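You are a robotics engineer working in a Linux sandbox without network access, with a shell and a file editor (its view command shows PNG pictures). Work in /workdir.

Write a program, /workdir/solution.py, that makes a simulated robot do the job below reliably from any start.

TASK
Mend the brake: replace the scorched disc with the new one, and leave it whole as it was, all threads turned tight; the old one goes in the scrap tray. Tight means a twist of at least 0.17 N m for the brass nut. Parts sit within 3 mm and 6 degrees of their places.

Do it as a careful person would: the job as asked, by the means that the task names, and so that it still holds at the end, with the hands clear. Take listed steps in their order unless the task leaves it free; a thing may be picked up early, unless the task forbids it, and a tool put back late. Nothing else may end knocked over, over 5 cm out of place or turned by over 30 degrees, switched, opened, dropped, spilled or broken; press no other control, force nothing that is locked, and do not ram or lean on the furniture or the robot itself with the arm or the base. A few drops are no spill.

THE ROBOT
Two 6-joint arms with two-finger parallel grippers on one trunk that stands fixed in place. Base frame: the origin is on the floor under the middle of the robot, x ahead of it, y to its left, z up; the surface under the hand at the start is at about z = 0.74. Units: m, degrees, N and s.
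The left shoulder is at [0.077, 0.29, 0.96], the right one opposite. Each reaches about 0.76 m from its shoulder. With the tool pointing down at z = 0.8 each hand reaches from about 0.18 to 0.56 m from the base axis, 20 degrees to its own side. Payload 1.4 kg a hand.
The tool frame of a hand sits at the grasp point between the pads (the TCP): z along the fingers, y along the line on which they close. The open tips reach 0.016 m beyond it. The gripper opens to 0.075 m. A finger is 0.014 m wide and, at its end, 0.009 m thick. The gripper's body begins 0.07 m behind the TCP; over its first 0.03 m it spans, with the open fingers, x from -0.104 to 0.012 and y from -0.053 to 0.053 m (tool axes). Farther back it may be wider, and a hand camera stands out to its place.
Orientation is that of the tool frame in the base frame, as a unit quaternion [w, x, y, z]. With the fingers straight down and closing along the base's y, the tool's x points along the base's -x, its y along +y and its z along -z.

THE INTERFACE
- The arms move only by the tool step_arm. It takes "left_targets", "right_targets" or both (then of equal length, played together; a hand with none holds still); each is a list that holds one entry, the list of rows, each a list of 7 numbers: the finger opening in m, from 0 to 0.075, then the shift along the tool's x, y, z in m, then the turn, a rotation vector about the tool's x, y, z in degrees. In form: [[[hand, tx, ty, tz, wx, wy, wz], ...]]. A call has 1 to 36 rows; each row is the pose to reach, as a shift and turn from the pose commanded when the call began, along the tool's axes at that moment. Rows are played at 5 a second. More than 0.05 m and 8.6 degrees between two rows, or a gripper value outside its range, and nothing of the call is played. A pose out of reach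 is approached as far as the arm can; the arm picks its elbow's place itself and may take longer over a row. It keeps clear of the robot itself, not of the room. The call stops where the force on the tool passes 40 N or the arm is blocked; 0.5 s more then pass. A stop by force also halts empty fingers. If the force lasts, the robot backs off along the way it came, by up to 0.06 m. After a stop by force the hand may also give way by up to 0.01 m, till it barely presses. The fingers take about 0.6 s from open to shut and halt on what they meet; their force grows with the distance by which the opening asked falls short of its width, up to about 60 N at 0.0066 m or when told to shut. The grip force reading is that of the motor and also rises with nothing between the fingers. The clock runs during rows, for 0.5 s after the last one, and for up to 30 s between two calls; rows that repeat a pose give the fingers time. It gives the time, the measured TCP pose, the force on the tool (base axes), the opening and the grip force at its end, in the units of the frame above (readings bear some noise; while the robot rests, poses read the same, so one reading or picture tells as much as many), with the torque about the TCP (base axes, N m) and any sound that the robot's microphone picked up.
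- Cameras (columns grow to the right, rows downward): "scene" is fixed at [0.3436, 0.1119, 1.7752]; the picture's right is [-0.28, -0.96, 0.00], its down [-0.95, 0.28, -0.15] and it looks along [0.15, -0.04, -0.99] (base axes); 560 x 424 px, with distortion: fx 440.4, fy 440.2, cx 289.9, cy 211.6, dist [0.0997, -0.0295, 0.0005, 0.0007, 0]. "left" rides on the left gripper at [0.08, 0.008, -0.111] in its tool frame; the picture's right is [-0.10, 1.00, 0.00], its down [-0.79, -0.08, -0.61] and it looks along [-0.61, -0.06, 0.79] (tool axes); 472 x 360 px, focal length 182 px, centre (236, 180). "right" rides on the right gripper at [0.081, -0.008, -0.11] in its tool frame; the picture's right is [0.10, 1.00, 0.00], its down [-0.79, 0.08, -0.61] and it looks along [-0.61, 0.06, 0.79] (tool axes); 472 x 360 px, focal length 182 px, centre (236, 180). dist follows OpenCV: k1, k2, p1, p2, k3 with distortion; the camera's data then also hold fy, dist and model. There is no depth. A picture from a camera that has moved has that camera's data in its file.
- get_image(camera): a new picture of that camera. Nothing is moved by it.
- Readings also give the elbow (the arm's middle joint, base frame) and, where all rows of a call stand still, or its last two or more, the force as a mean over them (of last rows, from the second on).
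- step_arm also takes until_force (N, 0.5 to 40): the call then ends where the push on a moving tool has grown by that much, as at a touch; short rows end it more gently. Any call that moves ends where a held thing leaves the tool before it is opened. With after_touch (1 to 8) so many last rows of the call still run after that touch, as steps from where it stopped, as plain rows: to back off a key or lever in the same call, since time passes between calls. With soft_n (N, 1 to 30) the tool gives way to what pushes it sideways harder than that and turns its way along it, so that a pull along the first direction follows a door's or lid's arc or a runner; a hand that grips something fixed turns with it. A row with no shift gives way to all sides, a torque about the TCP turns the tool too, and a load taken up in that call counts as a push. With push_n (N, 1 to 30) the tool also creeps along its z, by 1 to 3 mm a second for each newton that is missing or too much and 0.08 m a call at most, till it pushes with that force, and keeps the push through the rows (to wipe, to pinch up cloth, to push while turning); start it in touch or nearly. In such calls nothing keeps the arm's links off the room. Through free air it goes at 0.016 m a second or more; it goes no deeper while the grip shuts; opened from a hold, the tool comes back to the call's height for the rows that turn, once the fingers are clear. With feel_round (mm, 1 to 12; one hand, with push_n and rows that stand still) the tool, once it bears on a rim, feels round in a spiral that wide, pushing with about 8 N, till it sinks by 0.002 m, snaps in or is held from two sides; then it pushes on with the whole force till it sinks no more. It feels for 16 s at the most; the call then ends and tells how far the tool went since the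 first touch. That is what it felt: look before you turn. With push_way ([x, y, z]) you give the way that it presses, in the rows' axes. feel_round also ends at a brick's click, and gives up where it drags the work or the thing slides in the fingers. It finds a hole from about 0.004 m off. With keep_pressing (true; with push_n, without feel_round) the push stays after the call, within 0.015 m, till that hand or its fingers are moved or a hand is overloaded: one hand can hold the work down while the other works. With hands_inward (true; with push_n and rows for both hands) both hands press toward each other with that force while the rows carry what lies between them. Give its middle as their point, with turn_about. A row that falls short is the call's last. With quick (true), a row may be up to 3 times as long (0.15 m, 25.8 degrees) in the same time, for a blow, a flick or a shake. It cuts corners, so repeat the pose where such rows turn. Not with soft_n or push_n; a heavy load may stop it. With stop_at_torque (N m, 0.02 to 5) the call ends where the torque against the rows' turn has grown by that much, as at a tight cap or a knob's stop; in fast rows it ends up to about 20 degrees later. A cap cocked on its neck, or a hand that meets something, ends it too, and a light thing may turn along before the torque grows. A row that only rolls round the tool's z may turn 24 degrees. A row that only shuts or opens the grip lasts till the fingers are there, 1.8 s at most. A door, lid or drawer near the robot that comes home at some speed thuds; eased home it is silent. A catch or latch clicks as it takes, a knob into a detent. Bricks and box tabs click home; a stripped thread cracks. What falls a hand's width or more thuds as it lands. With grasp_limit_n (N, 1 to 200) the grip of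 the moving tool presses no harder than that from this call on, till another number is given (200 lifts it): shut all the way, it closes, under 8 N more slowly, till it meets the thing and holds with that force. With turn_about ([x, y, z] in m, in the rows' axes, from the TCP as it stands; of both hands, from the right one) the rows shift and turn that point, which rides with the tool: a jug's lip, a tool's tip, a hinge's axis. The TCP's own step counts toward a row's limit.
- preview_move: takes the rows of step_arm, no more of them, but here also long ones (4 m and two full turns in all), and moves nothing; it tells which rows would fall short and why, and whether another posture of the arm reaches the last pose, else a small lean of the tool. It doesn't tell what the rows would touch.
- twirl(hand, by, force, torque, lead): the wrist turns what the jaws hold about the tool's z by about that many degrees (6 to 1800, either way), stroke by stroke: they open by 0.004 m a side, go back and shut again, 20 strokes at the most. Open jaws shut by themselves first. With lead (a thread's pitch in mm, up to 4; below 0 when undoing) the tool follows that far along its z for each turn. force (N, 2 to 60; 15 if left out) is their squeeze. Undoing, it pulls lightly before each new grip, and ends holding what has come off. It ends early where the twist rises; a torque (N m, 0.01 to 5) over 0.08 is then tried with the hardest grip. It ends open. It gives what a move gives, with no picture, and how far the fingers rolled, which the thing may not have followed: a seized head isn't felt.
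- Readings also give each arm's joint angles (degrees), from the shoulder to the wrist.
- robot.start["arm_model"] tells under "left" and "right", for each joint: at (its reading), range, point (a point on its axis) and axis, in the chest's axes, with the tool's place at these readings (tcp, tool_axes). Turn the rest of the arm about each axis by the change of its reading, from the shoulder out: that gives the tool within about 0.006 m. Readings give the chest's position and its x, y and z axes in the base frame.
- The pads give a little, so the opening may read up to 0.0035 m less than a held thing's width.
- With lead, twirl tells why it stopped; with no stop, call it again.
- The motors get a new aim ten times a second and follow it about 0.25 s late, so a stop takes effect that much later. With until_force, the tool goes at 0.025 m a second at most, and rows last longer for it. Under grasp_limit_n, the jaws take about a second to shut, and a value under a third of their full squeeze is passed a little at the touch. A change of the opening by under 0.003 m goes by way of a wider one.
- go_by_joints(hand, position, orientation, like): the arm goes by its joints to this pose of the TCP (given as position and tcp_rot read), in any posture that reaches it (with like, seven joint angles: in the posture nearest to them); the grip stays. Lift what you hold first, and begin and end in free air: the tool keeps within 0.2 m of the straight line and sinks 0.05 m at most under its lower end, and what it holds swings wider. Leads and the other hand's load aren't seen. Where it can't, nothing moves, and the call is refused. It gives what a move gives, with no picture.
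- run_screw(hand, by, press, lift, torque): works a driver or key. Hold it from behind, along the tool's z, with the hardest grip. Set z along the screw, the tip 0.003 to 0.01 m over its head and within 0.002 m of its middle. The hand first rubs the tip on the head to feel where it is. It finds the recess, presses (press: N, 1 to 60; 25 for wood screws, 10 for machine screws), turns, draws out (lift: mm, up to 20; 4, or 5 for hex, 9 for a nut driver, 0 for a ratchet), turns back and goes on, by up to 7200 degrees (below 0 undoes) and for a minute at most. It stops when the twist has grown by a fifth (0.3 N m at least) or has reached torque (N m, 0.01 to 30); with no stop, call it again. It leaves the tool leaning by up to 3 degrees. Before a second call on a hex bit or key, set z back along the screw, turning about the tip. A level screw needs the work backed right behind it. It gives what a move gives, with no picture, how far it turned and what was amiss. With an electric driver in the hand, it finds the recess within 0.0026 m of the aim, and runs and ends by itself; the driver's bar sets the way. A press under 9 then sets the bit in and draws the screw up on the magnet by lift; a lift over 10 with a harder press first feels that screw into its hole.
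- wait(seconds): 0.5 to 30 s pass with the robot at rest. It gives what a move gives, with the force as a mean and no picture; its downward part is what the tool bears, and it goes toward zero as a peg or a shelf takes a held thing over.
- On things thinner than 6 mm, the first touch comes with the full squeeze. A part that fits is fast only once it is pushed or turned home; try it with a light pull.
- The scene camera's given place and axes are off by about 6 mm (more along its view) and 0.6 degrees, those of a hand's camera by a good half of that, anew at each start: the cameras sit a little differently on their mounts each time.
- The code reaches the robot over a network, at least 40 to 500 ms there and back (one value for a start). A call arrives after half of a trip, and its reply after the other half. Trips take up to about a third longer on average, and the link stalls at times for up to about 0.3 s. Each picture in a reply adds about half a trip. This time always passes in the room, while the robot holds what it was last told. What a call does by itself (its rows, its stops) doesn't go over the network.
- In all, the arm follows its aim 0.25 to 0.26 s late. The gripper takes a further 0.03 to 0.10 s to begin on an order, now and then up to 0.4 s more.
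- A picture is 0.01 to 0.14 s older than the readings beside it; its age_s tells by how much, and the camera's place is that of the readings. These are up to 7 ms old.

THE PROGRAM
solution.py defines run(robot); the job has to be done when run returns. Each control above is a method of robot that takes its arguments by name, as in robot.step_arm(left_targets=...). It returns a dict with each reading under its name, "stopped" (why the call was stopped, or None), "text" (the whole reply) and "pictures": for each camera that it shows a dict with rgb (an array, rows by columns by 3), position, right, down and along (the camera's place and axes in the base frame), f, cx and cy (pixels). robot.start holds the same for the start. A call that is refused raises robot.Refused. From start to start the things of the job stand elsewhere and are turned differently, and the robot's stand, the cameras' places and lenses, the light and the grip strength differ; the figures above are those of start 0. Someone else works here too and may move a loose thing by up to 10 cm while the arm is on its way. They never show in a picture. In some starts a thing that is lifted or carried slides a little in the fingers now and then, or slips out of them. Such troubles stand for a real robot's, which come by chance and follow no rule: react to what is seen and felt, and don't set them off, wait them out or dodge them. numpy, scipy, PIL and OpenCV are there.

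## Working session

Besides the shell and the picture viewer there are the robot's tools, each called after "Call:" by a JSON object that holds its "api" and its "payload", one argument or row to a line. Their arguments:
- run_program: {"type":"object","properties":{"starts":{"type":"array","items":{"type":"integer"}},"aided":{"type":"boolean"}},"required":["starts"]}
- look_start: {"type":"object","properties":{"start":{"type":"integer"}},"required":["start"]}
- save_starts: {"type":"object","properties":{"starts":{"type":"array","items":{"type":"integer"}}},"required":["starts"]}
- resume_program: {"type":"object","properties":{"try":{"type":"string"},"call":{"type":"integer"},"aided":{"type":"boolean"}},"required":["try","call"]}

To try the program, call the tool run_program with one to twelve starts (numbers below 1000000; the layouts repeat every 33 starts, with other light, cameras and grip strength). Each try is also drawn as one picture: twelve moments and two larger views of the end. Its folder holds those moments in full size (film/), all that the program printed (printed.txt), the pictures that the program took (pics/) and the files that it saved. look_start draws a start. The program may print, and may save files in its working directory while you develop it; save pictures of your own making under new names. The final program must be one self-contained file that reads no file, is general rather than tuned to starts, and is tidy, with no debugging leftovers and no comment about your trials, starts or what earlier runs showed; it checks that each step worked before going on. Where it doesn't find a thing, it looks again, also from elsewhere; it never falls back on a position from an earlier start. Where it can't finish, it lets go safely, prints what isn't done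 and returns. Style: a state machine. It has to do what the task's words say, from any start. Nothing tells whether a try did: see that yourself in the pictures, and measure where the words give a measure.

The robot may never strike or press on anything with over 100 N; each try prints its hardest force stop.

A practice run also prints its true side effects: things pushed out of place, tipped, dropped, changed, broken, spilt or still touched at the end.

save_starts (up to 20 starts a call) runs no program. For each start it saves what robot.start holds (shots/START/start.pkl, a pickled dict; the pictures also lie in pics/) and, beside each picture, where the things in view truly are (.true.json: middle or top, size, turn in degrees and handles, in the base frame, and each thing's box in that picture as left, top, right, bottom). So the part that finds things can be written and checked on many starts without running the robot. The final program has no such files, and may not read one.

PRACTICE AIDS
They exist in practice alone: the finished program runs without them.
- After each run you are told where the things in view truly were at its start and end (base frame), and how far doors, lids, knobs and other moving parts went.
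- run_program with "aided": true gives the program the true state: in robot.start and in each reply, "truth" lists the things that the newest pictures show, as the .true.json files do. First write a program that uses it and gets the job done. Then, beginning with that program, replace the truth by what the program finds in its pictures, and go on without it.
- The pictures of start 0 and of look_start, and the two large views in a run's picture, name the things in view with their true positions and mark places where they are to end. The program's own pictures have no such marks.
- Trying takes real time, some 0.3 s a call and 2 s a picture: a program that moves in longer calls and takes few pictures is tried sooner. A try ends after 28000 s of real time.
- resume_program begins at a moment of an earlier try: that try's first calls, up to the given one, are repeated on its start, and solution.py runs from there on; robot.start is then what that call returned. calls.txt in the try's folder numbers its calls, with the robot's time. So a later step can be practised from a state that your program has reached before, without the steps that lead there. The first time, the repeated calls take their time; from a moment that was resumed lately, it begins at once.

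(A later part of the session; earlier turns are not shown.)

```bash
cd /workdir && ls -la . src dev old && cat src/a_head.py src/b_vision.py
```

```text
.:
total 84
drwxr-xr-x 10 agent agent  4096 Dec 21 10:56 .
drwxr-xr-x 22 root  root   4096 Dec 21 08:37 ..
drwxr-xr-x  2 agent agent  4096 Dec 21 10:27 __pycache__
drwxr-xr-x  2 agent agent  4096 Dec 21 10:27 dev
drwxr-xr-x  3 agent agent  4096 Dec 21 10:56 old
drwxr-xr-x  2 agent agent  4096 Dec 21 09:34 pics
drwxr-xr-x 22 agent agent  4096 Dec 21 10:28 runs
drwxr-xr-x 35 agent agent  4096 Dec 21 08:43 shots
-rw-r--r--  1 agent agent 37696 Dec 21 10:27 solution.py
drwxr-xr-x  2 agent agent  4096 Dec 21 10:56 src
drwxr-xr-x  3 agent agent  4096 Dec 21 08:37 start0

dev:
total 156
drwxr-xr-x  2 agent agent  4096 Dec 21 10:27 .
drwxr-xr-x 10 agent agent  4096 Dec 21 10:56 ..
-rw-r--r--  1 agent agent  2394 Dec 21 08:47 base.py
-rw-r--r--  1 agent agent  1979 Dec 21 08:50 base2.py
-rwxr-xr-x  1 agent agent   176 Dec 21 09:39 build.sh
-rw-r--r--  1 agent agent 25421 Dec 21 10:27 core.py
-rw-r--r--  1 agent agent   924 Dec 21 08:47 e1.py
-rw-r--r--  1 agent agent  2950 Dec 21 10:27 e10.py
-rw-r--r--  1 agent agent  1051 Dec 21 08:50 e2.py
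-rw-r--r--  1 agent agent  1230 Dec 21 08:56 e3.py
-rw-r--r--  1 agent agent  2242 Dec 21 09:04 e4.py
-rw-r--r--  1 agent agent   632 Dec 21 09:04 e4b.py
-rw-r--r--  1 agent agent  1488 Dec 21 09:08 e5.py
-rw-r--r--  1 agent agent  1356 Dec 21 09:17 e6.py
-rw-r--r--  1 agent agent  2311 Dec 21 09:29 e7.py
-rw-r--r--  1 agent agent  6687 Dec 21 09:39 e8.py
-rw-r--r--  1 agent agent  3677 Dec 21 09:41 e9.py
-rw-r--r--  1 agent agent  3510 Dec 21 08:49 fit0.py
-rw-r--r--  1 agent agent  1323 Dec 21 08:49 kin.py
-rw-r--r--  1 agent agent  2638 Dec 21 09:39 log.py
-rw-r--r--  1 agent agent  1959 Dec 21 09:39 mock.py
-rw-r--r--  1 agent agent   729 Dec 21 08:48 mont.py
-rw-r--r--  1 agent agent   707 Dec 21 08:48 ov.py
-rw-r--r--  1 agent agent   636 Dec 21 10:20 ovl.py
-rw-r--r--  1 agent agent  1296 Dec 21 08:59 plot.py
-rw-r--r--  1 agent agent  1509 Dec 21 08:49 t1.py
-rw-r--r--  1 agent agent  1055 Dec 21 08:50 t2.py
-rw-r--r--  1 agent agent  2208 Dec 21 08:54 t3.py
-rw-r--r--  1 agent agent  1458 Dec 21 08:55 t4.py
-rw-r--r--  1 agent agent  2592 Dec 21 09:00 t5.py
-rw-r--r--  1 agent agent  1336 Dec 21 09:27 t6.py
-rw-r--r--  1 agent agent  1195 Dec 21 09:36 t7.py

old:
total 40
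drwxr-xr-x  3 agent agent  4096 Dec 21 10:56 .
drwxr-xr-x 10 agent agent  4096 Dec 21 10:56 ..
-rw-r--r--  1 agent agent 25421 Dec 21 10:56 core_v2.py
drwxr-xr-x  2 agent agent  4096 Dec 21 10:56 src_v2

src:
total 52
drwxr-xr-x  2 agent agent  4096 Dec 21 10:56 .
drwxr-xr-x 10 agent agent  4096 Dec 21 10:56 ..
-rw-r--r--  1 agent agent  2735 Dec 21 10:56 a_head.py
-rw-r--r--  1 agent agent 12196 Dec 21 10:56 b_vision.py
-rw-r--r--  1 agent agent 12358 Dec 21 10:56 c_arm.py
-rw-r--r--  1 agent agent  3145 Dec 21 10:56 d_parts.py
-rw-r--r--  1 agent agent  6376 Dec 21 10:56 e_bench.py
"""Mend the joint brake: swap the scorched disc for the new one and close the brake again.

The hand cameras are the measuring tools. Things are spotted by their colour and measured by fitting
their outlines; the same outlines calibrate the arms. A state machine picks each step from where the
parts are, so a step that goes wrong is cleared up and then taken again.
"""
import itertools
from dataclasses import dataclass

import cv2
import numpy as np
from scipy.optimize import least_squares
from scipy.spatial.transform import Rotation

UP = np.array([0.0, 0.0, 1.0])
TABLE = 0.74


class Trouble(Exception):
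    """A step that could not be brought to its end."""


def turn(vector):
    """Rotation matrix of a rotation vector in degrees."""
    return Rotation.from_rotvec(np.asarray(vector, float), degrees=True).as_matrix()


def turn_of(matrix):
    """Rotation vector, in degrees, of a rotation matrix."""
    return Rotation.from_matrix(matrix).as_rotvec(degrees=True)


def heading(degrees):
    return np.array([np.cos(np.radians(degrees)), np.sin(np.radians(degrees)), 0.0])


def bearing(vector):
    return float(np.degrees(np.arctan2(vector[1], vector[0])))


def wrap(degrees, period=360.0):
    return (degrees + period / 2) % period - period / 2


def norm(vector):
    return float(np.linalg.norm(vector))


def apart(a, b):
    """The distance between two points, seen from above."""
    return norm(a[:2] - b[:2])


def at_height(point, z):
    return np.array([point[0], point[1], z])


class Pose:
    """A place p and axes r (as columns)."""

    def __init__(self, p=(0, 0, 0), r=np.eye(3)):
        self.p, self.r = np.array(p, float), np.array(r, float)

    def __matmul__(self, other):
        return Pose(self.p + self.r @ other.p, self.r @ other.r)

    def inverse(self):
        return Pose(-self.r.T @ self.p, self.r.T)

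    def apply(self, points):
        return np.asarray(points) @ self.r.T + self.p

    def shifted(self, shift):
        return Pose(self.p + shift, self.r)

    def nudged(self, step, pivot=None):
        """Turned by step[3:] (degrees) about the pivot, then shifted by step[:3]."""
        pivot, r = self.p if pivot is None else pivot, turn(step[3:])
        return Pose(pivot + r @ (self.p - pivot) + step[:3], r @ self.r)

    def step_to(self, other):
        return np.r_[other.p - self.p, turn_of(other.r @ self.r.T)]

    def yaw(self):
        return bearing(self.r[:, 1]) - 90

    def tilt(self):
        return float(np.degrees(np.arccos(np.clip(self.r[2, 2], -1, 1))))


def standing(point, yaw=0.0, tilt=0.0):
    """The pose of a thing at the point; its top leans back against its yaw by the tilt."""
    return Pose(point, turn(UP * yaw) @ turn([0, -tilt, 0]))


# ---------------------------------------------------------------- seeing

FINGER = np.array([[7, 15.9, -35], [7, 11.7, -25], [7, 7.4, -15], [7, 5.7, -8], [7, 4.3, 0], [7, 2.9, 8],
                   [7, 1.5, 14.3], [7, 0, 14.3], [-5, 0, 14.3], [-12, 0, 7], [-20, 0, -3.2],
                   [-35, 0, -27.3], [-50, 0, -48.2]]) / 1000
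CELL = 0.002
GRID = np.stack(np.broadcast_arrays(np.arange(0.18, 0.82, CELL)[:, None], np.arange(-0.46, 0.56, CELL), 0.0), -1)


def picture_pose(picture):
    return Pose(picture["position"], turn(turn_of(np.array([picture[k] for k in ("right", "down", "along")]).T)))


class Shape:
    """Edges (points with tangents) and the upright solid cylinders (x, y, radius, foot, top) of a thing."""

    def __init__(self, points=np.zeros((0, 3)), tangents=np.zeros((0, 3)), solids=(), walls=()):
        self.points, self.tangents, self.solids, self.walls = points, tangents, list(solids), list(walls)

    def __add__(self, other):
        return Shape(np.vstack([self.points, other.points]), np.vstack([self.tangents, other.tangents]),
                     self.solids + other.solids, self.walls + other.walls)

    def shifted(self, shift):
        step = np.array([shift[0], shift[1], 0, shift[2], shift[2]])
        return Shape(self.points + shift, self.tangents, [s + step for s in self.solids],
                     [w + step for w in self.walls])

    def hides(self, points, eye):
        """Which of the points lie behind this thing's solids."""
        ray, hidden = eye - points, np.zeros(len(points), bool)
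        a, rise = (ray[:, :2] ** 2).sum(1) + 1e-12, np.where(np.abs(ray[:, 2]) < 1e-9, 1e-9, ray[:, 2])
        for x, y, radius, foot, top in self.solids:
            out = points[:, :2] - [x, y]
            b = (out * ray[:, :2]).sum(1)
            k = b * b - a * ((out * out).sum(1) - (radius - 3e-4) ** 2)
            root = np.sqrt(np.maximum(k, 0))
            u, v = (foot + 2e-4 - points[:, 2]) / rise, (top - 2e-4 - points[:, 2]) / rise
            enter = np.maximum(np.maximum((-b - root) / a, np.minimum(u, v)), 0)
            leave = np.minimum(np.minimum((-b + root) / a, np.maximum(u, v)), 1)
            hidden |= (k > 0) & (leave > enter)
        return hidden

    def outline(self, eye):
        """The edges seen from the eye, with the walls' silhouettes."""
        points, tangents = [self.points], [self.tangents]
        for x, y, radius, foot, top in self.walls:
            out, heights = eye - [x, y, eye[2]], np.arange(foot + 0.001, top, 0.0018)[:, None] * UP
            half = np.degrees(np.arccos(min(radius / max(norm(out), 1e-6), 1)))
            for way in (-1, 1):
                points.append([x, y, 0] + radius * heading(bearing(out) + way * half) + heights)
                tangents.append(UP + 0 * heights)
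        points, tangents = np.vstack(points), np.vstack(tangents)
        seen = ~self.hides(points, eye)
        return points[seen], tangents[seen]


def ring(radius, z, gap=0.002):
    angles = np.linspace(0, 2 * np.pi, max(12, int(2 * np.pi * radius / gap)), endpoint=False)
    c, s = np.cos(angles), np.sin(angles)
    return Shape(np.c_[radius * c, radius * s, 0 * c + z], np.c_[-s, c, 0 * c])


def solid(radius, foot, top, wall=False):
    cylinder = np.array([0, 0, radius, foot, top])
    return Shape(solids=[cylinder], walls=[cylinder] if wall else [])


def polyline(corners, gap=0.002):
    shape = Shape()
    for a, b in zip(corners[:-1], corners[1:]):
        count = max(2, int(norm(b - a) / gap))
        shape += Shape(a + (np.arange(count)[:, None] + 0.5) / count * (b - a),
                       np.tile((b - a) / norm(b - a), (count, 1)))
    return shape


def finger_outlines(opening):
    finger = FINGER + [0, opening / 2, 0]
    return finger, finger * [1, -1, 1]


def share_within(plan, known, inner, outer):
    """For each cell of a plan, the share of the known cells in a ring round it that are set."""
    steps = np.arange(-int(outer / CELL), int(outer / CELL) + 1) * CELL
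    distance = np.hypot(steps[:, None], steps)
    kernel = np.float32((distance >= inner) & (distance <= outer))
    total, count = (cv2.filter2D(layer, -1, kernel / kernel.sum()) for layer in (plan * known, known))
    return total / np.maximum(count, 0.45)


class View:
    """A hand camera's picture, with the camera's pose."""

    def __init__(self, picture, pose):
        self.pose, self.focal = pose, picture["f"]
        self.centre = np.array([picture["cx"], picture["cy"]]) - 0.5
        self.lab = cv2.cvtColor(picture["rgb"].astype(np.float32) / 255, cv2.COLOR_RGB2Lab)
        self.smooth = cv2.GaussianBlur(self.lab * np.float32([1, 1.5, 1.5]), (0, 0), 0.6)
        self.covered = np.zeros(self.lab.shape[:2], np.uint8)

    def project(self, points, camera=None):
        camera = self.pose if camera is None else camera
        local = (points - camera.p) @ camera.r
        return local[..., :2] / np.maximum(local[..., 2:], 1e-3) * self.focal + self.centre

    def cover(self, pixels, margin):
        """Leave out the polygon with these corners."""
        corners = [np.round(pixels).astype(np.int32)]
        cv2.fillPoly(self.covered, corners, 1)
        cv2.polylines(self.covered, corners, True, 1, 2 * margin)

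    def cover_gripper(self, mount, opening):
        """Leave out the pixels that the hand's own fingers and body fill."""
        for finger in finger_outlines(opening):
            root = finger[0] + np.array([0, np.sign(finger[0, 1]) * 0.012, -0.02])
            self.cover(self.project(np.vstack([root, finger, [0.007, finger[-1, 1], -0.07]]), mount), 2)
        self.covered[int(self.project(np.array([0.007, 0, -0.056]), mount)[1]) - 2:] = 1

    def cover_thing(self, shape, pose):
        self.cover(cv2.convexHull(np.float32(self.project(pose.apply(shape.points))))[:, 0], 2)

    def paints(self):
        """Masks of the colours on the bench, judged against the blue table and the grey gripper."""
        lab = cv2.GaussianBlur(self.lab, (0, 0), 1.0)
        light, tint = lab[..., 0], lab[..., 1:] / (lab[..., :1] + 16)
        lit = tint[(light > 30) & (self.covered == 0)]
        table = np.median(lit[lit[:, 1] <= np.percentile(lit[:, 1], 25)], 0)
        contrast = np.clip(norm(table - np.median(tint[-85:-15, 195:275], (0, 1))), 0.055, 0.11)
        red, yellow = np.moveaxis((tint - table) / contrast, -1, 0)
        paints = {"table": (np.hypot(red, yellow) < 0.55) & (light > 20),
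                  "yellow": (yellow > 2.6) & (red > -0.15 * yellow) & (red < 0.5 * yellow) & (light > 22),
                  "green": (yellow > 1.8) & (red < -0.2 * yellow),
                  "red": (red > 2.8) & (red > 0.7 * yellow),
                  "brown": (yellow > 1.0) & (red > 0.4 * yellow) & (light < 45)}
        paints["grey"] = ~(paints["table"] | paints["yellow"] | paints["green"])
        return paints

    def from_above(self, z, *masks):
        """The masks laid out on the grid at the height z, and last the cells that this view shows."""
        pixels = np.float32(self.project(GRID + UP * z))
        near = np.linalg.norm(GRID + UP * z - self.pose.p, axis=2) < 3.2 * (self.pose.p[2] - z)
        return [cv2.remap(np.float32(mask), pixels, None, cv2.INTER_LINEAR) * near
                for mask in (*masks, self.covered == 0)]

    def spots(self, paint, radius, height):
        """Places, best first, where a patch of that paint and size stands with bare table round it."""
        paints, blur = self.paints(), 0.006 + 0.6 * height
        patch, table, known = self.from_above(TABLE + height / 2, paints[paint], paints["table"])
        score = (share_within(patch, known, 0, radius)
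                 * share_within(table, known, radius + blur, radius + blur + 0.014))
        places = []
        while score.max() > 0.3 and len(places) < 6:
            distance = np.linalg.norm(GRID - GRID.reshape(-1, 3)[score.argmax()], axis=2)
            peak = (distance < radius + blur) & (score > 0.9 * score.max())
            places.append(at_height(GRID[peak].mean(0), TABLE))
            score[distance < 1.5 * radius + blur] = 0
        return places

    def shows(self, pixels):
        height, width = self.covered.shape
        u, v = np.round(pixels[..., 0]).astype(int), np.round(pixels[..., 1]).astype(int)
        inside = (u > 2) & (u < width - 3) & (v > 2) & (v < height - 3)
        return inside & (self.covered[v.clip(0, height - 1), u.clip(0, width - 1)] == 0)

    def edges(self, pixels, normals, reach):
        """For each pixel, the offset along its normal of the likeliest edge, and that edge's strength (0 to 1)."""
        along, across = np.arange(-reach - 0.75, reach + 0.76, 0.25), normals[:, ::-1] * [-1, 1]
        profile = 0
        for side in (-0.8, 0, 0.8):
            grid = (pixels[:, None] + along[:, None] * normals[:, None] + side * across[:, None]).astype(np.float32)
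            profile = profile + cv2.remap(self.smooth, grid, None, cv2.INTER_CUBIC, borderMode=cv2.BORDER_REPLICATE)
        slope, along = np.linalg.norm(profile[:, 4:] - profile[:, :-4], axis=2) / 3, along[2:-2]
        a, b, c = slope[:, :-2], slope[:, 1:-1], slope[:, 2:]
        score = ((b >= c) & (b > a)) * b / (b + 4) * np.exp(-0.5 * (along[1:-1] / (0.8 * reach)) ** 2)
        best = np.arange(len(pixels)), score.argmax(1)
        a, b, c = a[best], b[best], c[best]
        offset = along[1:-1][best[1]] + 0.25 * np.clip(0.5 * (a - c) / np.minimum(a - 2 * b + c, -1e-6), -1, 1)
        return offset, (score[best] > 0) * b * b / (b * b + 16)

    def visible(self, shape, camera):
        """A shape's edge points in sight, with their pixels and normals."""
        points, tangents = shape.outline(camera.p)
        pixels = self.project(points, camera)
        keep = self.shows(pixels)
        points, pixels = points[keep], pixels[keep]
        way = self.project(points + 1e-4 * tangents[keep], camera) - pixels
        return points, pixels, way[:, ::-1] * [1, -1] / (np.linalg.norm(way, axis=1)[:, None] + 1e-12)

    def fit(self, shape, guess, spread, pivot, reaches=(6, 5, 4, 3, 2, 1.5, 1.5)):
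        """Fit a shape's pose to the edges; spread is the guess's doubt (mm, then degrees about the pivot).

        Returns the share of its outline that lies on edges, and the pose.
        """
        spread, x, pose = np.array(spread) * [0.001, 0.001, 0.001, 1, 1, 1], np.zeros(6), guess
        tiny = np.r_[1e-5, 1e-5, 1e-5, 0.01, 0.01, 0.01]
        for reach in reaches:
            points, pixels, normals = self.visible(shape, pose.inverse() @ self.pose)
            if len(points) < max(12, 0.15 * len(shape.points)):
                return 0.0, pose
            offset, strength = self.edges(pixels, normals, reach)
            moved = [self.project(guess.nudged(x + step, pivot).apply(points)) for step in np.diag(tiny)]
            slopes = np.stack([((m - pixels) * normals).sum(1) for m in moved], 1) * (spread / tiny)
            step = np.zeros(6)
            for scale in (0.6, 0.35, 0.2, 0.2, 0.2):
                miss = offset - slopes @ step
                weight = strength / (1 + (miss / (scale * reach)) ** 2) / max(0.8, 0.5 * reach) ** 2
                step = np.linalg.solve(slopes.T @ (slopes * weight[:, None]) + np.eye(6),
                                       slopes.T @ (weight * offset) - x / spread)
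            x = x + step * spread
            pose = guess.nudged(x, pivot)
        return float(np.mean(strength * np.exp(-0.5 * ((offset - slopes @ step) / 0.5) ** 2))), pose

    def best_fit(self, shape, guesses, spread, lift):
        """The best of the fits from these guesses, each pivoting that far above its foot."""
        return max((self.fit(shape, guess, spread, guess.p + UP * lift) for guess in guesses),
                   key=lambda fit: fit[0], default=(0.0, None))


def fit_mount(picture, mount, opening):
    """The camera's true pose on the hand, from the fingers' outline in its picture."""
    fingers = sum((polyline(finger) for finger in finger_outlines(opening)), Shape())
    hand = View(picture, mount).fit(fingers, Pose(), [2.5] * 3 + [0.25] * 3, mount.p, (9, 8, 6, 5, 4, 3, 2, 1.5))[1]
    return hand.inverse() @ mount
```

```bash
cd /workdir && cat src/c_arm.py
```

```text
# ---------------------------------------------------------------- the arms

FINGERTIP = np.array([0.0, 0.0, 0.016])


def pinch(point, yaw, pitch):
    """The tool pose with the fingers on both sides of the point and their lowest corners level with it.

    They close level and across the yaw, and point down, leaning toward the yaw by the pitch.
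    """
    axes = standing(point, yaw, pitch).r @ np.diag([-1.0, 1.0, -1.0])
    return Pose(point + UP * 0.007 * abs(np.sin(np.radians(pitch))) - axes @ FINGERTIP, axes)


class Link:
    """The robot and its newest readings."""

    def __init__(self, robot):
        self.robot, self.readings, self.text = robot, robot.start, ""

    def call(self, name, **arguments):
        reply = getattr(self.robot, name)(**arguments)
        if "left_position" in reply:
            self.readings, self.text = reply, reply["text"].lower()
        return reply


class Arm:
    """One arm: its kinematics, its calibration, and moves that make up for the joints' friction."""

    JOINTS = [0, 1, 3, 4, 5, 6]
    FRICTION = np.array([0.3, 1.12, 0.85, 0.72, 0.57, 0.53])
    STIFFNESS = np.array([80.0, 80.0, 80.0, 10.0, 10.0, 10.0])
    SLOWNESS = np.array([0, 0, 0, 0.9, 0.9, 0.9])
    PLAY = np.array([0.14, 0.0, 0.0, 0.0, 0.0, 0.0])

    def __init__(self, link, side):
        start, model = link.robot.start, link.robot.start["arm_model"][side]
        chest = Pose(start["chest position"], np.array(start["chest axes"]).T)
        self.link, self.side = link, side
        self.zero = np.array(model["at"])[self.JOINTS]
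        self.limits = np.array(model["range"])[self.JOINTS]
        self.points = chest.apply(np.array(model["point"])[self.JOINTS])
        self.axes = np.array(model["axis"])[self.JOINTS] @ chest.r.T
        self.axes /= np.linalg.norm(self.axes, axis=1)[:, None]
        self.home = chest @ Pose(model["tcp"], turn(turn_of(np.array(model["tool_axes"]).T)))
        self.offsets, self.sag, self.calibrated = np.zeros(6), 0.0, False
        self.play, self.slack = self.PLAY.copy(), np.zeros(6)
        self.opening, self.load = 0.075, None
        self.q = self.read()
        self.command, self.doubt = self.q.copy(), np.full(6, 0.2 ** 2)
        picture = start["pictures"][side]
        mount = self.chain(self.q).inverse() @ picture_pose(picture)
        self.mount = fit_mount(picture, mount, self.width())

    def chain(self, q, jacobian=False):
        """The tool's pose at joint angles q, as the motors would read it."""
        r, t, axes, points = np.eye(3), np.zeros(3), [], []
        for axis, point, step in zip(self.axes, self.points, turn(self.axes * (q - self.zero)[:, None])):
            axes.append(r @ axis)
            points.append(r @ point + t)
            t, r = t + r @ (point - step @ point), r @ step
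        pose = Pose(t, r) @ self.home
        if not jacobian:
            return pose
        return pose, np.vstack([np.radians(np.cross(axes, pose.p - points)).T, np.transpose(axes)])

    def reading(self, name):
        return np.array(self.link.readings[f"{self.side}_{name}"])

    def width(self):
        return float(self.reading("opening"))

    def read(self):
        """Joint angles, sharpened by the finer reading of the tool's place."""
        q = self.reading("joint angles")[self.JOINTS]
        pose, jacobian = self.chain(q, True)
        j, miss = jacobian[:3], self.reading("position") - pose.p
        return q + j.T @ np.linalg.solve(j @ j.T + np.eye(3) * 2.5e-5, miss)

    def tool(self):
        """Where the tool truly is."""
        return self.chain(self.q + self.offsets - self.slack * self.play).shifted(-UP * self.sag)

    def azimuth(self, point):
        return bearing(point - self.points[0])

    def radius(self, point):
        return apart(point, self.points[0])

    def look(self):
        picture = self.link.call("get_image", camera=self.side)["pictures"][self.side]
        view = View(picture, self.tool() @ self.mount)
        view.cover_gripper(self.mount, self.width())
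        return view

    def solve(self, goal, seed):
        """Joint angles that bring the tool truly to the goal, or None."""
        q, goal = seed + self.offsets, goal.shifted(UP * self.sag)
        scale = np.array([1, 1, 1, 0.003, 0.003, 0.003])
        for _ in range(40):
            pose, jacobian = self.chain(q, True)
            miss, jacobian = pose.step_to(goal) * scale, jacobian * scale[:, None]
            if norm(miss) < 2e-5:
                q = q - self.offsets
                inside = np.all(q > self.limits[:, 0] + 1) and np.all(q < self.limits[:, 1] - 1)
                return q if inside else None
            step = np.linalg.solve(jacobian.T @ jacobian + 1e-9 * np.eye(6), jacobian.T @ miss)
            q += step / max(1.0, np.abs(step).max() / 15)
            q[2] = max(q[2], 20.0)
        return None

    def reaches(self, goal, elbow=40.0):
        """Whether the goal can be had with a bent elbow and room to spare in every joint."""
        q = self.solve(goal, np.array([-self.azimuth(goal.p), 40.0, 70.0, 50.0, 90.0, 0.0]))
        return q is not None and q[2] > elbow and bool(np.all(np.abs(q - self.limits.mean(1))
                                                              < np.ptp(self.limits, axis=1) / 2 - 6))

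    def path(self, poses):
        """Joint angles for a run of true poses."""
        q, run = self.q, []
        for pose in poses:
            q = self.solve(pose, q)
            if q is None:
                raise Trouble(f"the {self.side} arm does not reach {np.round(pose.p, 3)}")
            run.append(q)
        return run

    def lead(self, run, force=None):
        """Commands for a run of joint angles: each joint is led by its friction, its play and the force wanted."""
        link, slack, commands = self.q - self.slack * self.play, self.slack.copy(), []
        lag = np.clip(self.command - self.q, -self.FRICTION, self.FRICTION)
        for goal in run:
            way = np.where(np.abs(goal - link) > 0.04, np.sign(goal - link), 0.0)
            link = np.where(way != 0, goal, link)
            slack = np.where(way != 0, way, slack)
            lag = np.where(way != 0, way * self.FRICTION, lag)
            commands.append(link + slack * self.play + lag + self.strain(goal, force))
        return list(commands + np.diff(np.array(run + run[-1:]), axis=0) * self.SLOWNESS)

    def strain(self, q, force):
        """How far the joints' aims must lie beyond q for the tool to push with that force."""
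        if force is None:
            return 0.0
        return np.degrees(np.degrees(self.chain(q, True)[1][:3]).T @ force / self.STIFFNESS)

    def send(self, commands, opening, free=True, **options):
        """Play joint commands as rows; returns why the arm was stopped, or None."""
        limit, steps = np.array([0.047, 8.2]) * (2.5 if options.get("quick") else 1), []
        for before, command in zip([self.command] + commands, commands):
            step = self.chain(before).step_to(self.chain(command))
            parts = int(np.ceil(max(norm(step[:3]) / limit[0], norm(step[3:]) / limit[1], 1e-6)))
            steps += [before + (command - before) * k / parts for k in range(1, parts + 1)]
        self.opening, stopped = opening, None
        while steps and not stopped:
            part, steps = steps[:36], steps[36:]
            origin = self.chain(self.command).inverse()
            rows = [[float(v) for v in (opening, *row.p, *turn_of(row.r))]
                    for row in (origin @ self.chain(command) for command in part)]
            stopped = self.link.call("step_arm", **{self.side + "_targets": [rows]}, **options)["stopped"]
            if not stopped and "out of reach" in self.link.text:
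                stopped = "out of reach"
            self.track(part, free and not steps, stopped)
        return stopped

    def track(self, commands, free, stopped):
        """Keep account of the joints' aims and of the side on which their play lies."""
        expected, travel = self.q, np.zeros(6)
        for command in commands:
            step = np.clip(expected, command - self.FRICTION, command + self.FRICTION) - expected
            self.slack = np.clip(self.slack + step / np.maximum(self.play, 0.05), -1, 1)
            travel = np.where(step * travel < 0, 0, travel) + step
            expected = expected + step
        self.q, self.command, self.doubt = self.read(), commands[-1], self.doubt + 0.06 ** 2
        if stopped:
            self.command, self.doubt = self.q.copy(), self.doubt + 0.7 ** 2
        elif free and np.all(np.abs(self.q - expected) < 0.5 * self.FRICTION + 0.35 + 3 * np.sqrt(self.doubt)):
            gain = (np.abs(travel) > 0.8) * self.doubt / (self.doubt + 0.25 ** 2)
            self.doubt = self.doubt * (1 - gain)
            lag = self.command + gain * (self.q - expected) - self.q
            self.command = self.q + np.clip(lag, -1.7 * self.FRICTION, 1.7 * self.FRICTION)
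        elif free:
            self.doubt = self.doubt + 0.3 ** 2

    def facing(self, pose):
        """The yaw of a tool pose, counted so that the wrist never has to pass its stop."""
        return self.azimuth(pose.p) + wrap(pose.yaw() - self.azimuth(pose.p))

    def line(self, start, goal, pace):
        """Poses on the straight way to the goal."""
        swing = UP * (self.facing(goal) - self.facing(start))
        lean = turn_of(turn(-swing) @ goal.r @ start.r.T)
        count = int(np.ceil(max(norm(goal.p - start.p) / pace, np.hypot(norm(swing), norm(lean)) / 7.0, 1e-6)))
        return [Pose(start.p + share * (goal.p - start.p), turn(share * swing) @ turn(share * lean) @ start.r)
                for share in np.arange(1, count + 1) / count]

    def follow(self, poses, opening=None, settle=3, force=None, **options):
        """Go along the poses, one to a row; a new opening is made first. Returns whether a twist stopped it."""
        commands = self.lead(self.path(poses), force)
        first = [] if opening in (None, self.opening) else [self.command]
        options.setdefault("free", force is None)
        stopped = self.send(first + commands + commands[-1:] * settle, opening if first else self.opening, **options)
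        if stopped and not ("stop_at_torque" in options and "torque" in stopped):
            raise Trouble(f"the {self.side} arm was stopped: {stopped}")
        return bool(stopped)

    def move(self, *goals, pace=0.025, **options):
        """Go through the goals on straight lines."""
        poses = [self.tool()]
        for goal in goals:
            poses += self.line(poses[-1], goal, pace)
        return self.follow(poses[1:], **options)

    def trim(self, goal, tolerance, tries=3):
        """Correct small errors in free air, where heights count half; returns the error that is left."""
        for left in range(tries, -1, -1):
            error = norm((self.tool().p - goal.p) * [1, 1, 0.5])
            if error < tolerance or not left:
                return error
            self.move(goal, settle=2)

    def grip(self, opening, force=None):
        """Open or shut the fingers where they are; returns their width."""
        self.send([self.command], opening, free=False, **({} if force is None else {"grasp_limit_n": force}))
        return self.width()

    def calibrate(self, sightings, thing):
        """Fit the joints' offsets to sightings (joints, slack, tool pose in its frame) of one standing thing.

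        Returns that thing's pose and the sightings' mean miss in standard deviations.
        """
        spread = np.r_[0.3, 1.5, 1.5, 5, 4, 5, 0.03, 0.06, 1, 1, 100]
        noise = np.r_[0.0008, 0.0008, 0.0008, 0.25, 0.25, 0.25]
        prior = np.r_[np.zeros(7), self.PLAY[0], thing.p[:2], thing.yaw()]

        def misses(x):
            thing = standing([x[8], x[9], TABLE + x[6]], x[10])
            return np.concatenate([self.chain(q + x[:6] - slack * np.r_[x[7], self.PLAY[1:]]).step_to(thing @ tool)
                                   / noise for q, slack, tool in sightings])

        x = least_squares(lambda x: np.r_[misses(x), (x - prior) / spread], prior, x_scale=spread,
                          loss="soft_l1", f_scale=2).x
        self.offsets, self.sag, self.play[0] = x[:6], x[6], np.clip(x[7], 0.05, 0.3)
        return standing([x[8], x[9], TABLE], x[10]), float(np.abs(misses(x)).mean())
```

```bash
cd /workdir && cat src/d_parts.py src/e_bench.py; cat dev/build.sh dev/log.py
```

```text
# ---------------------------------------------------------------- the things (heights from each one's underside)

STUDS = [0.039 * heading(120 * k) for k in range(3)]
BOSS_TOP, THREAD_LENGTH, THREAD_PITCH, TRAY_FLOOR, LYING_TILT = 0.057, 0.006, 0.001, 0.004, 71.0


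def hexagon(flats, z):
    return polyline([flats / np.sqrt(3) * heading(30 + 60 * k) + UP * z for k in range(7)], 0.0015)


def rounded_square(half, corner, z):
    points = [(half - corner) * np.sqrt(2) * heading(45 + 90 * k) + corner * heading(90 * k + angle) + UP * z
              for k in range(4) for angle in (0, 45, 90)]
    return polyline(points + points[:1], 0.003)


def at_studs(shape):
    return sum((shape.shifted(stud) for stud in STUDS), Shape())


BODY = (solid(0.048, 0, 0.024, True) + solid(0.047, 0.024, 0.03) + ring(0.048, 0, 0.004) + ring(0.047, 0.03, 0.003)
        + at_studs(solid(0.005, 0.03, 0.039, True) + solid(0.003, 0.039, 0.053, True) + ring(0.005, 0.03)
                   + ring(0.003, 0.053)))
PLATE = (solid(0.047, 0, 0.006) + solid(0.02, 0.006, 0.018) + ring(0.047, 0.006, 0.003) + ring(0.047, 0, 0.004)
         + ring(0.02, 0.018, 0.003) + at_studs(ring(0.0029, 0.006)))
NUT = (solid(0.012, 0.014, 0.026, True) + solid(0.007, 0, 0.014, True) + ring(0.012, 0.026) + ring(0.0033, 0.026)
       + ring(0.007, 0))
COLLAR = solid(0.013, 0, 0.01, True) + ring(0.013, 0.01) + ring(0.013, 0)
DISC = solid(0.028, 0, 0.009) + ring(0.028, 0.009) + ring(0.028, 0) + hexagon(0.0166, 0.009)
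TRAY = solid(0.055, 0, 0.027) + rounded_square(0.055, 0.01, 0.028) + rounded_square(0.055, 0.01, 0)


@dataclass(eq=False)
class Thing:
    """Something on the bench. Symmetry is the turn after which it looks the same, or 0 if it is round."""

    name: str
    shape: Shape
    paint: str
    radius: float
    height: float
    symmetry: int
    pose: Pose = None
    lying: bool = False

    def resting(self, point=None, turned=0.0):
        """Its pose set straight: a guess for the next fit."""
        point = self.pose.p if point is None else point
        return standing(point, turned + (self.pose.yaw() if self.pose else 0), LYING_TILT * self.lying)

    def turns(self):
        return range(-self.symmetry // 2, self.symmetry // 2, 15) if self.symmetry else [0]


@dataclass(eq=False)
class Part(Thing):
    """A part of the brake, gripped across its width with the fingertips at the height grip_at.

    Its seat is in the brake's frame; it meets its guide at the height entry over that, and sits at rise.
    While it is in a hand, gripped is its pose there as it was taken, and held its pose there as last seen.
    """

    width: float = 0.0
    grip_at: float = 0.0
    squeeze: float = 0.0
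    seat: np.ndarray = None
    entry: float = 0.0
    fitted: bool = True
    rise: float = 0.0
    astray: bool = False
    gripped: Pose = None
    held: Pose = None

    @property
    def opening(self):
        return min(self.width + 0.02, 0.071)

    def tool_for(self, point, yaw):
        """The tool pose that has this part, as it is held, standing at the point with that yaw."""
        return standing(point, yaw) @ self.held.inverse()


class Bench:
    """What is known of the things on the bench, and the looking that keeps it true."""

    GOOD, FAIR = 0.45, 0.33

    def __init__(self):
        def disc(name, paint, fitted):
            return Part(name, DISC, paint, 0.028, 0.009, 60, width=0.056, grip_at=0.0017, squeeze=40,
                        seat=UP * 0.03, entry=0.009, fitted=fitted)

        self.brake = Thing("brake", BODY, "grey", 0.048, 0.071, 120)
        self.tray = Thing("scrap tray", TRAY, "yellow", 0.06, 0.028, 90)
        self.old_disc, self.new_disc = disc("scorched disc", "brown", True), disc("new disc", "green", False)
        self.collar = Part("collar", COLLAR, "red", 0.013, 0.01, 0, width=0.026, grip_at=0.0025, squeeze=50,
                           seat=UP * 0.039, entry=0.01)
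        self.plate = Part("end plate", PLATE, "grey", 0.047, 0.018, 120, width=0.04, grip_at=0.008, squeeze=55,
                          seat=UP * 0.039, entry=0.014)
        self.nuts = [Part("nut", NUT, "yellow", 0.012, 0.026, 0, width=0.024, grip_at=0.0135, squeeze=35,
                          seat=stud + UP * 0.045, entry=0.008) for stud in STUDS[::-1]]
        self.parts = [self.old_disc, self.new_disc, self.collar, self.plate, *self.nuts]
        self.bare = np.zeros(GRID.shape[:2], bool)

    def shape(self, thing):
        if thing is not self.brake:
            return thing.shape
        return sum((part.shape.shifted(part.seat + UP * part.rise) for part in self.parts if part.fitted), BODY)

    def top(self, thing):
        return max(solid[4] for solid in self.shape(thing).solids)

    def seat(self, part, rise=0.0):
        return self.brake.pose.apply(part.seat + UP * rise)

    def others(self, thing):
        """The other things known to stand on the table."""
        loose = [part for part in self.parts if not (part.fitted or part.held or part.astray)]
        return [other for other in (self.brake, self.tray, *loose) if other.pose and other is not thing]

    def spots(self, view, thing):
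        """Places in the view where the thing may stand, apart from those that other things take."""
        return [spot for spot in view.spots(thing.paint, 0.85 * thing.radius, 0.8 * self.top(thing))
                if all(apart(spot, other.pose.p) > 0.8 * other.radius + 0.4 * thing.radius
                       for other in self.others(thing))]

    def see(self, view, thing, doubt=4.0):
        """Measure a thing near its last place, or else wherever the view shows it; False if it doesn't."""
        shape, spread = self.shape(thing), [doubt, doubt, 1.2, 0.5, 0.5, 0.75 * doubt if thing.symmetry else 0.01]
        last, top = thing.pose.p, self.top(thing)
        if abs(last[2] - TABLE) < 0.004:
            last = at_height(last, (last[2] + TABLE) / 2)
        turns = [0] if thing is self.brake else thing.turns()
        quality, pose = view.best_fit(shape, [thing.resting(last, turned) for turned in turns], spread, top)
        if quality < self.GOOD:
            places = [last] + [at_height(spot, last[2]) for spot in self.spots(view, thing)
                               if apart(spot, last) < 0.15][:2]
            guesses = [thing.resting(place, turned) for place in places for turned in thing.turns()]
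            rough = view.best_fit(shape, guesses, [10, 10, 1.2, 0.5, 0.5, 8 if thing.symmetry else 0.01], top)[1]
            second = view.best_fit(shape, [standing(at_height(rough.p, last[2]), rough.yaw(),
                                                    LYING_TILT * thing.lying)], spread, top)
            if second[0] > quality + 0.04:
                quality, pose = second
        if quality > self.FAIR:
            thing.pose = pose
        return quality > self.FAIR

    def sits(self, view, part, rises):
        """How well the view shows a part over its seat at one of these heights, that height, and its tilt."""
        slack = (0.4, 0.01) if part in self.nuts else (1.0, 2.5)
        guesses = [self.brake.pose @ Pose(part.seat + UP * rise) for rise in rises]
        quality, pose = view.best_fit(part.shape, guesses, [slack[0], slack[0], 2, slack[1], slack[1], 0.01], 0)
        pose = self.brake.pose.inverse() @ pose
        return quality, pose.p[2] - part.seat[2], pose.tilt()

    def note_bare_table(self, view):
        table, known = view.from_above(TABLE, view.paints()["table"])
        self.bare = np.where(known > 0.99, table > 0.5, self.bare)

    def room(self, part):
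        """For each cell, how much room there is to spare for setting the part down there."""
        bare = cv2.medianBlur(np.uint8(self.bare), 5)
        room = cv2.distanceTransform(np.pad(bare, 1), cv2.DIST_L2, 5)[1:-1, 1:-1] * CELL - 0.012
        for other in self.others(part):
            clearance = other.radius + (0.048 if other is self.brake else 0.028)
            room = np.minimum(room, np.linalg.norm(GRID - at_height(other.pose.p, 0), axis=2) - clearance)
        return room - part.radius

    def free_spot(self, part, near, arms):
        """The bare place nearest to the given one that these arms reach with ease."""
        cost = np.linalg.norm(GRID - at_height(near, 0), axis=2) + 10.0 * (self.room(part) < 0.004)
        for arm in arms:
            radius = np.linalg.norm(GRID - at_height(arm.points[0], 0), axis=2)
            cost += 10.0 * ((radius < 0.29) | (radius > 0.51))
        if cost.min() > 0.3:
            raise Trouble(f"there is no free place for the {part.name}")
        return at_height(GRID.reshape(-1, 3)[cost.argmin()], TABLE)

    def hand_is_clear(self, arm, tool, part):
        """Whether the open hand, with its camera, touches nothing when it is about to take the part."""
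        corners = np.array(list(itertools.product((-1, 1), repeat=3)))
        bulk = tool.apply(np.vstack([arm.mount.p + [0.005, 0, -0.008] + 0.014 * corners,
                                     [[x, y, -0.07] for x in (-0.104, -0.046, 0.012) for y in (-0.053, 0, 0.053)]]))
        points = np.vstack([bulk, tool.apply(np.vstack(finger_outlines(part.opening)))])
        for other in self.others(part):
            inside = np.linalg.norm(points[:, :2] - other.pose.p[:2], axis=1) < 1.1 * other.radius + 0.004
            if abs(part.pose.p[2] - TABLE) < 0.015 and np.any(points[inside, 2] < TABLE + self.top(other) + 0.005):
                return False
        return bulk[:, 2].min() > TABLE + 0.006
#!/bin/sh
cd /workdir; cat src/a_head.py src/b_vision.py src/c_arm.py src/d_parts.py > dev/core.py; cat dev/core.py "$@" > solution.py; python3 -m py_compile solution.py; date


import pickle, time
np.set_printoptions(precision=4, suppress=True, linewidth=200)
LOG = []
_out = open('dev.txt', 'w')
BASE = [0]
def say(*a):
    print(BASE[0] + len(LOG) - 1, *a, file=_out, flush=True)
_call = Link.call
def short(t):
    return {'brass nut': 'N', 'brake body': 'B', 'end plate': 'P', 'new disc': 'D', 'scorched disc': 'O', 'scrap tray': 'T'}.get(t['name'], t['name']) + ' %d %d %d y%d' % (*np.round(np.array(t['centre']) * 1000), t.get('yaw') or 0) + (' t%d' % t['tilt'] if t.get('tilt') else '')
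TRUTH = {}
def _logged(self, name, **kw):
    if not LOG: LOG.append(('start', {}, self.robot.start))
    t = time.time(); o = _call(self, name, **kw); LOG.append((name, kw, o)); o['real'] = time.time() - t
    extra = [l for l in o['text'].split('\n') if not l.startswith(('left_', 'right_', 'chest', 'clock', 'left joints', 'right joints', 'taken'))]
    if extra: say('   >>', name, ' | '.join(extra)[:600])
    if name == 'get_image' and 'truth' in o:
        TRUTH['now'] = o
        s = [short(t) for t in o['truth'] if 'centre' in t and not any(w in t['name'] for w in ('cycloid', 'flange', 'leaflet', 'ring', 'bolt', 'cam', 'spray', 'housing', 'bearing'))]
        say('   truth', ' | '.join(x for x in s if x not in TRUTH.get('old', ())))
        TRUTH['old'] = s
    return o
Link.call = _logged
def save(): pickle.dump(LOG, open('log.pkl', 'wb'))
def thing(o, name): return [t for t in o['truth'] if t['name'] == name and 'centre' in t]
def mm(step): return np.round(step * [1000, 1000, 1000, 1, 1, 1], 1)
def show(tag, A, goal=None):
    o = A.link.readings; h = A.side; T = A.tool()
    say(tag, 't', o['clock'], 'p', np.round(T.p * 1000, 1), '' if goal is None else mm(goal.step_to(T)), 'F', o[h + '_wrist_force'], 'M', o[h + '_moment'], 'op', o[h + '_opening'], o[h + '_finger_force'], 'lag', np.round(A.command - A.q, 1))
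class _Out(pickle.Pickler):
    def persistent_id(self, o):
        if isinstance(o, Link): return 'Link()'
        if isinstance(o, type) and globals().get(o.__name__) is o and o.__module__ == Link.__module__: return o.__name__
def checkpoint(job, tag):
    n = BASE[0] + len(LOG) - 1
    with open('ck_%d.pkl' % n, 'wb') as f: _Out(f).dump((job, job.link.readings, job.link.robot.start if not BASE[0] else LOG[0][2]))
    say('CHECKPOINT', tag)
def restore(robot, run, n):
    link = Link(robot)
    class In(pickle.Unpickler):
        def persistent_load(self, pid): return link if pid == 'Link()' else globals()[pid]
    job, link.readings, start = In(open('/workdir/runs/%s/ck_%d.pkl' % (run, n), 'rb')).load()
    BASE[0] = n; LOG.append(('start', {}, start))
    return job
```

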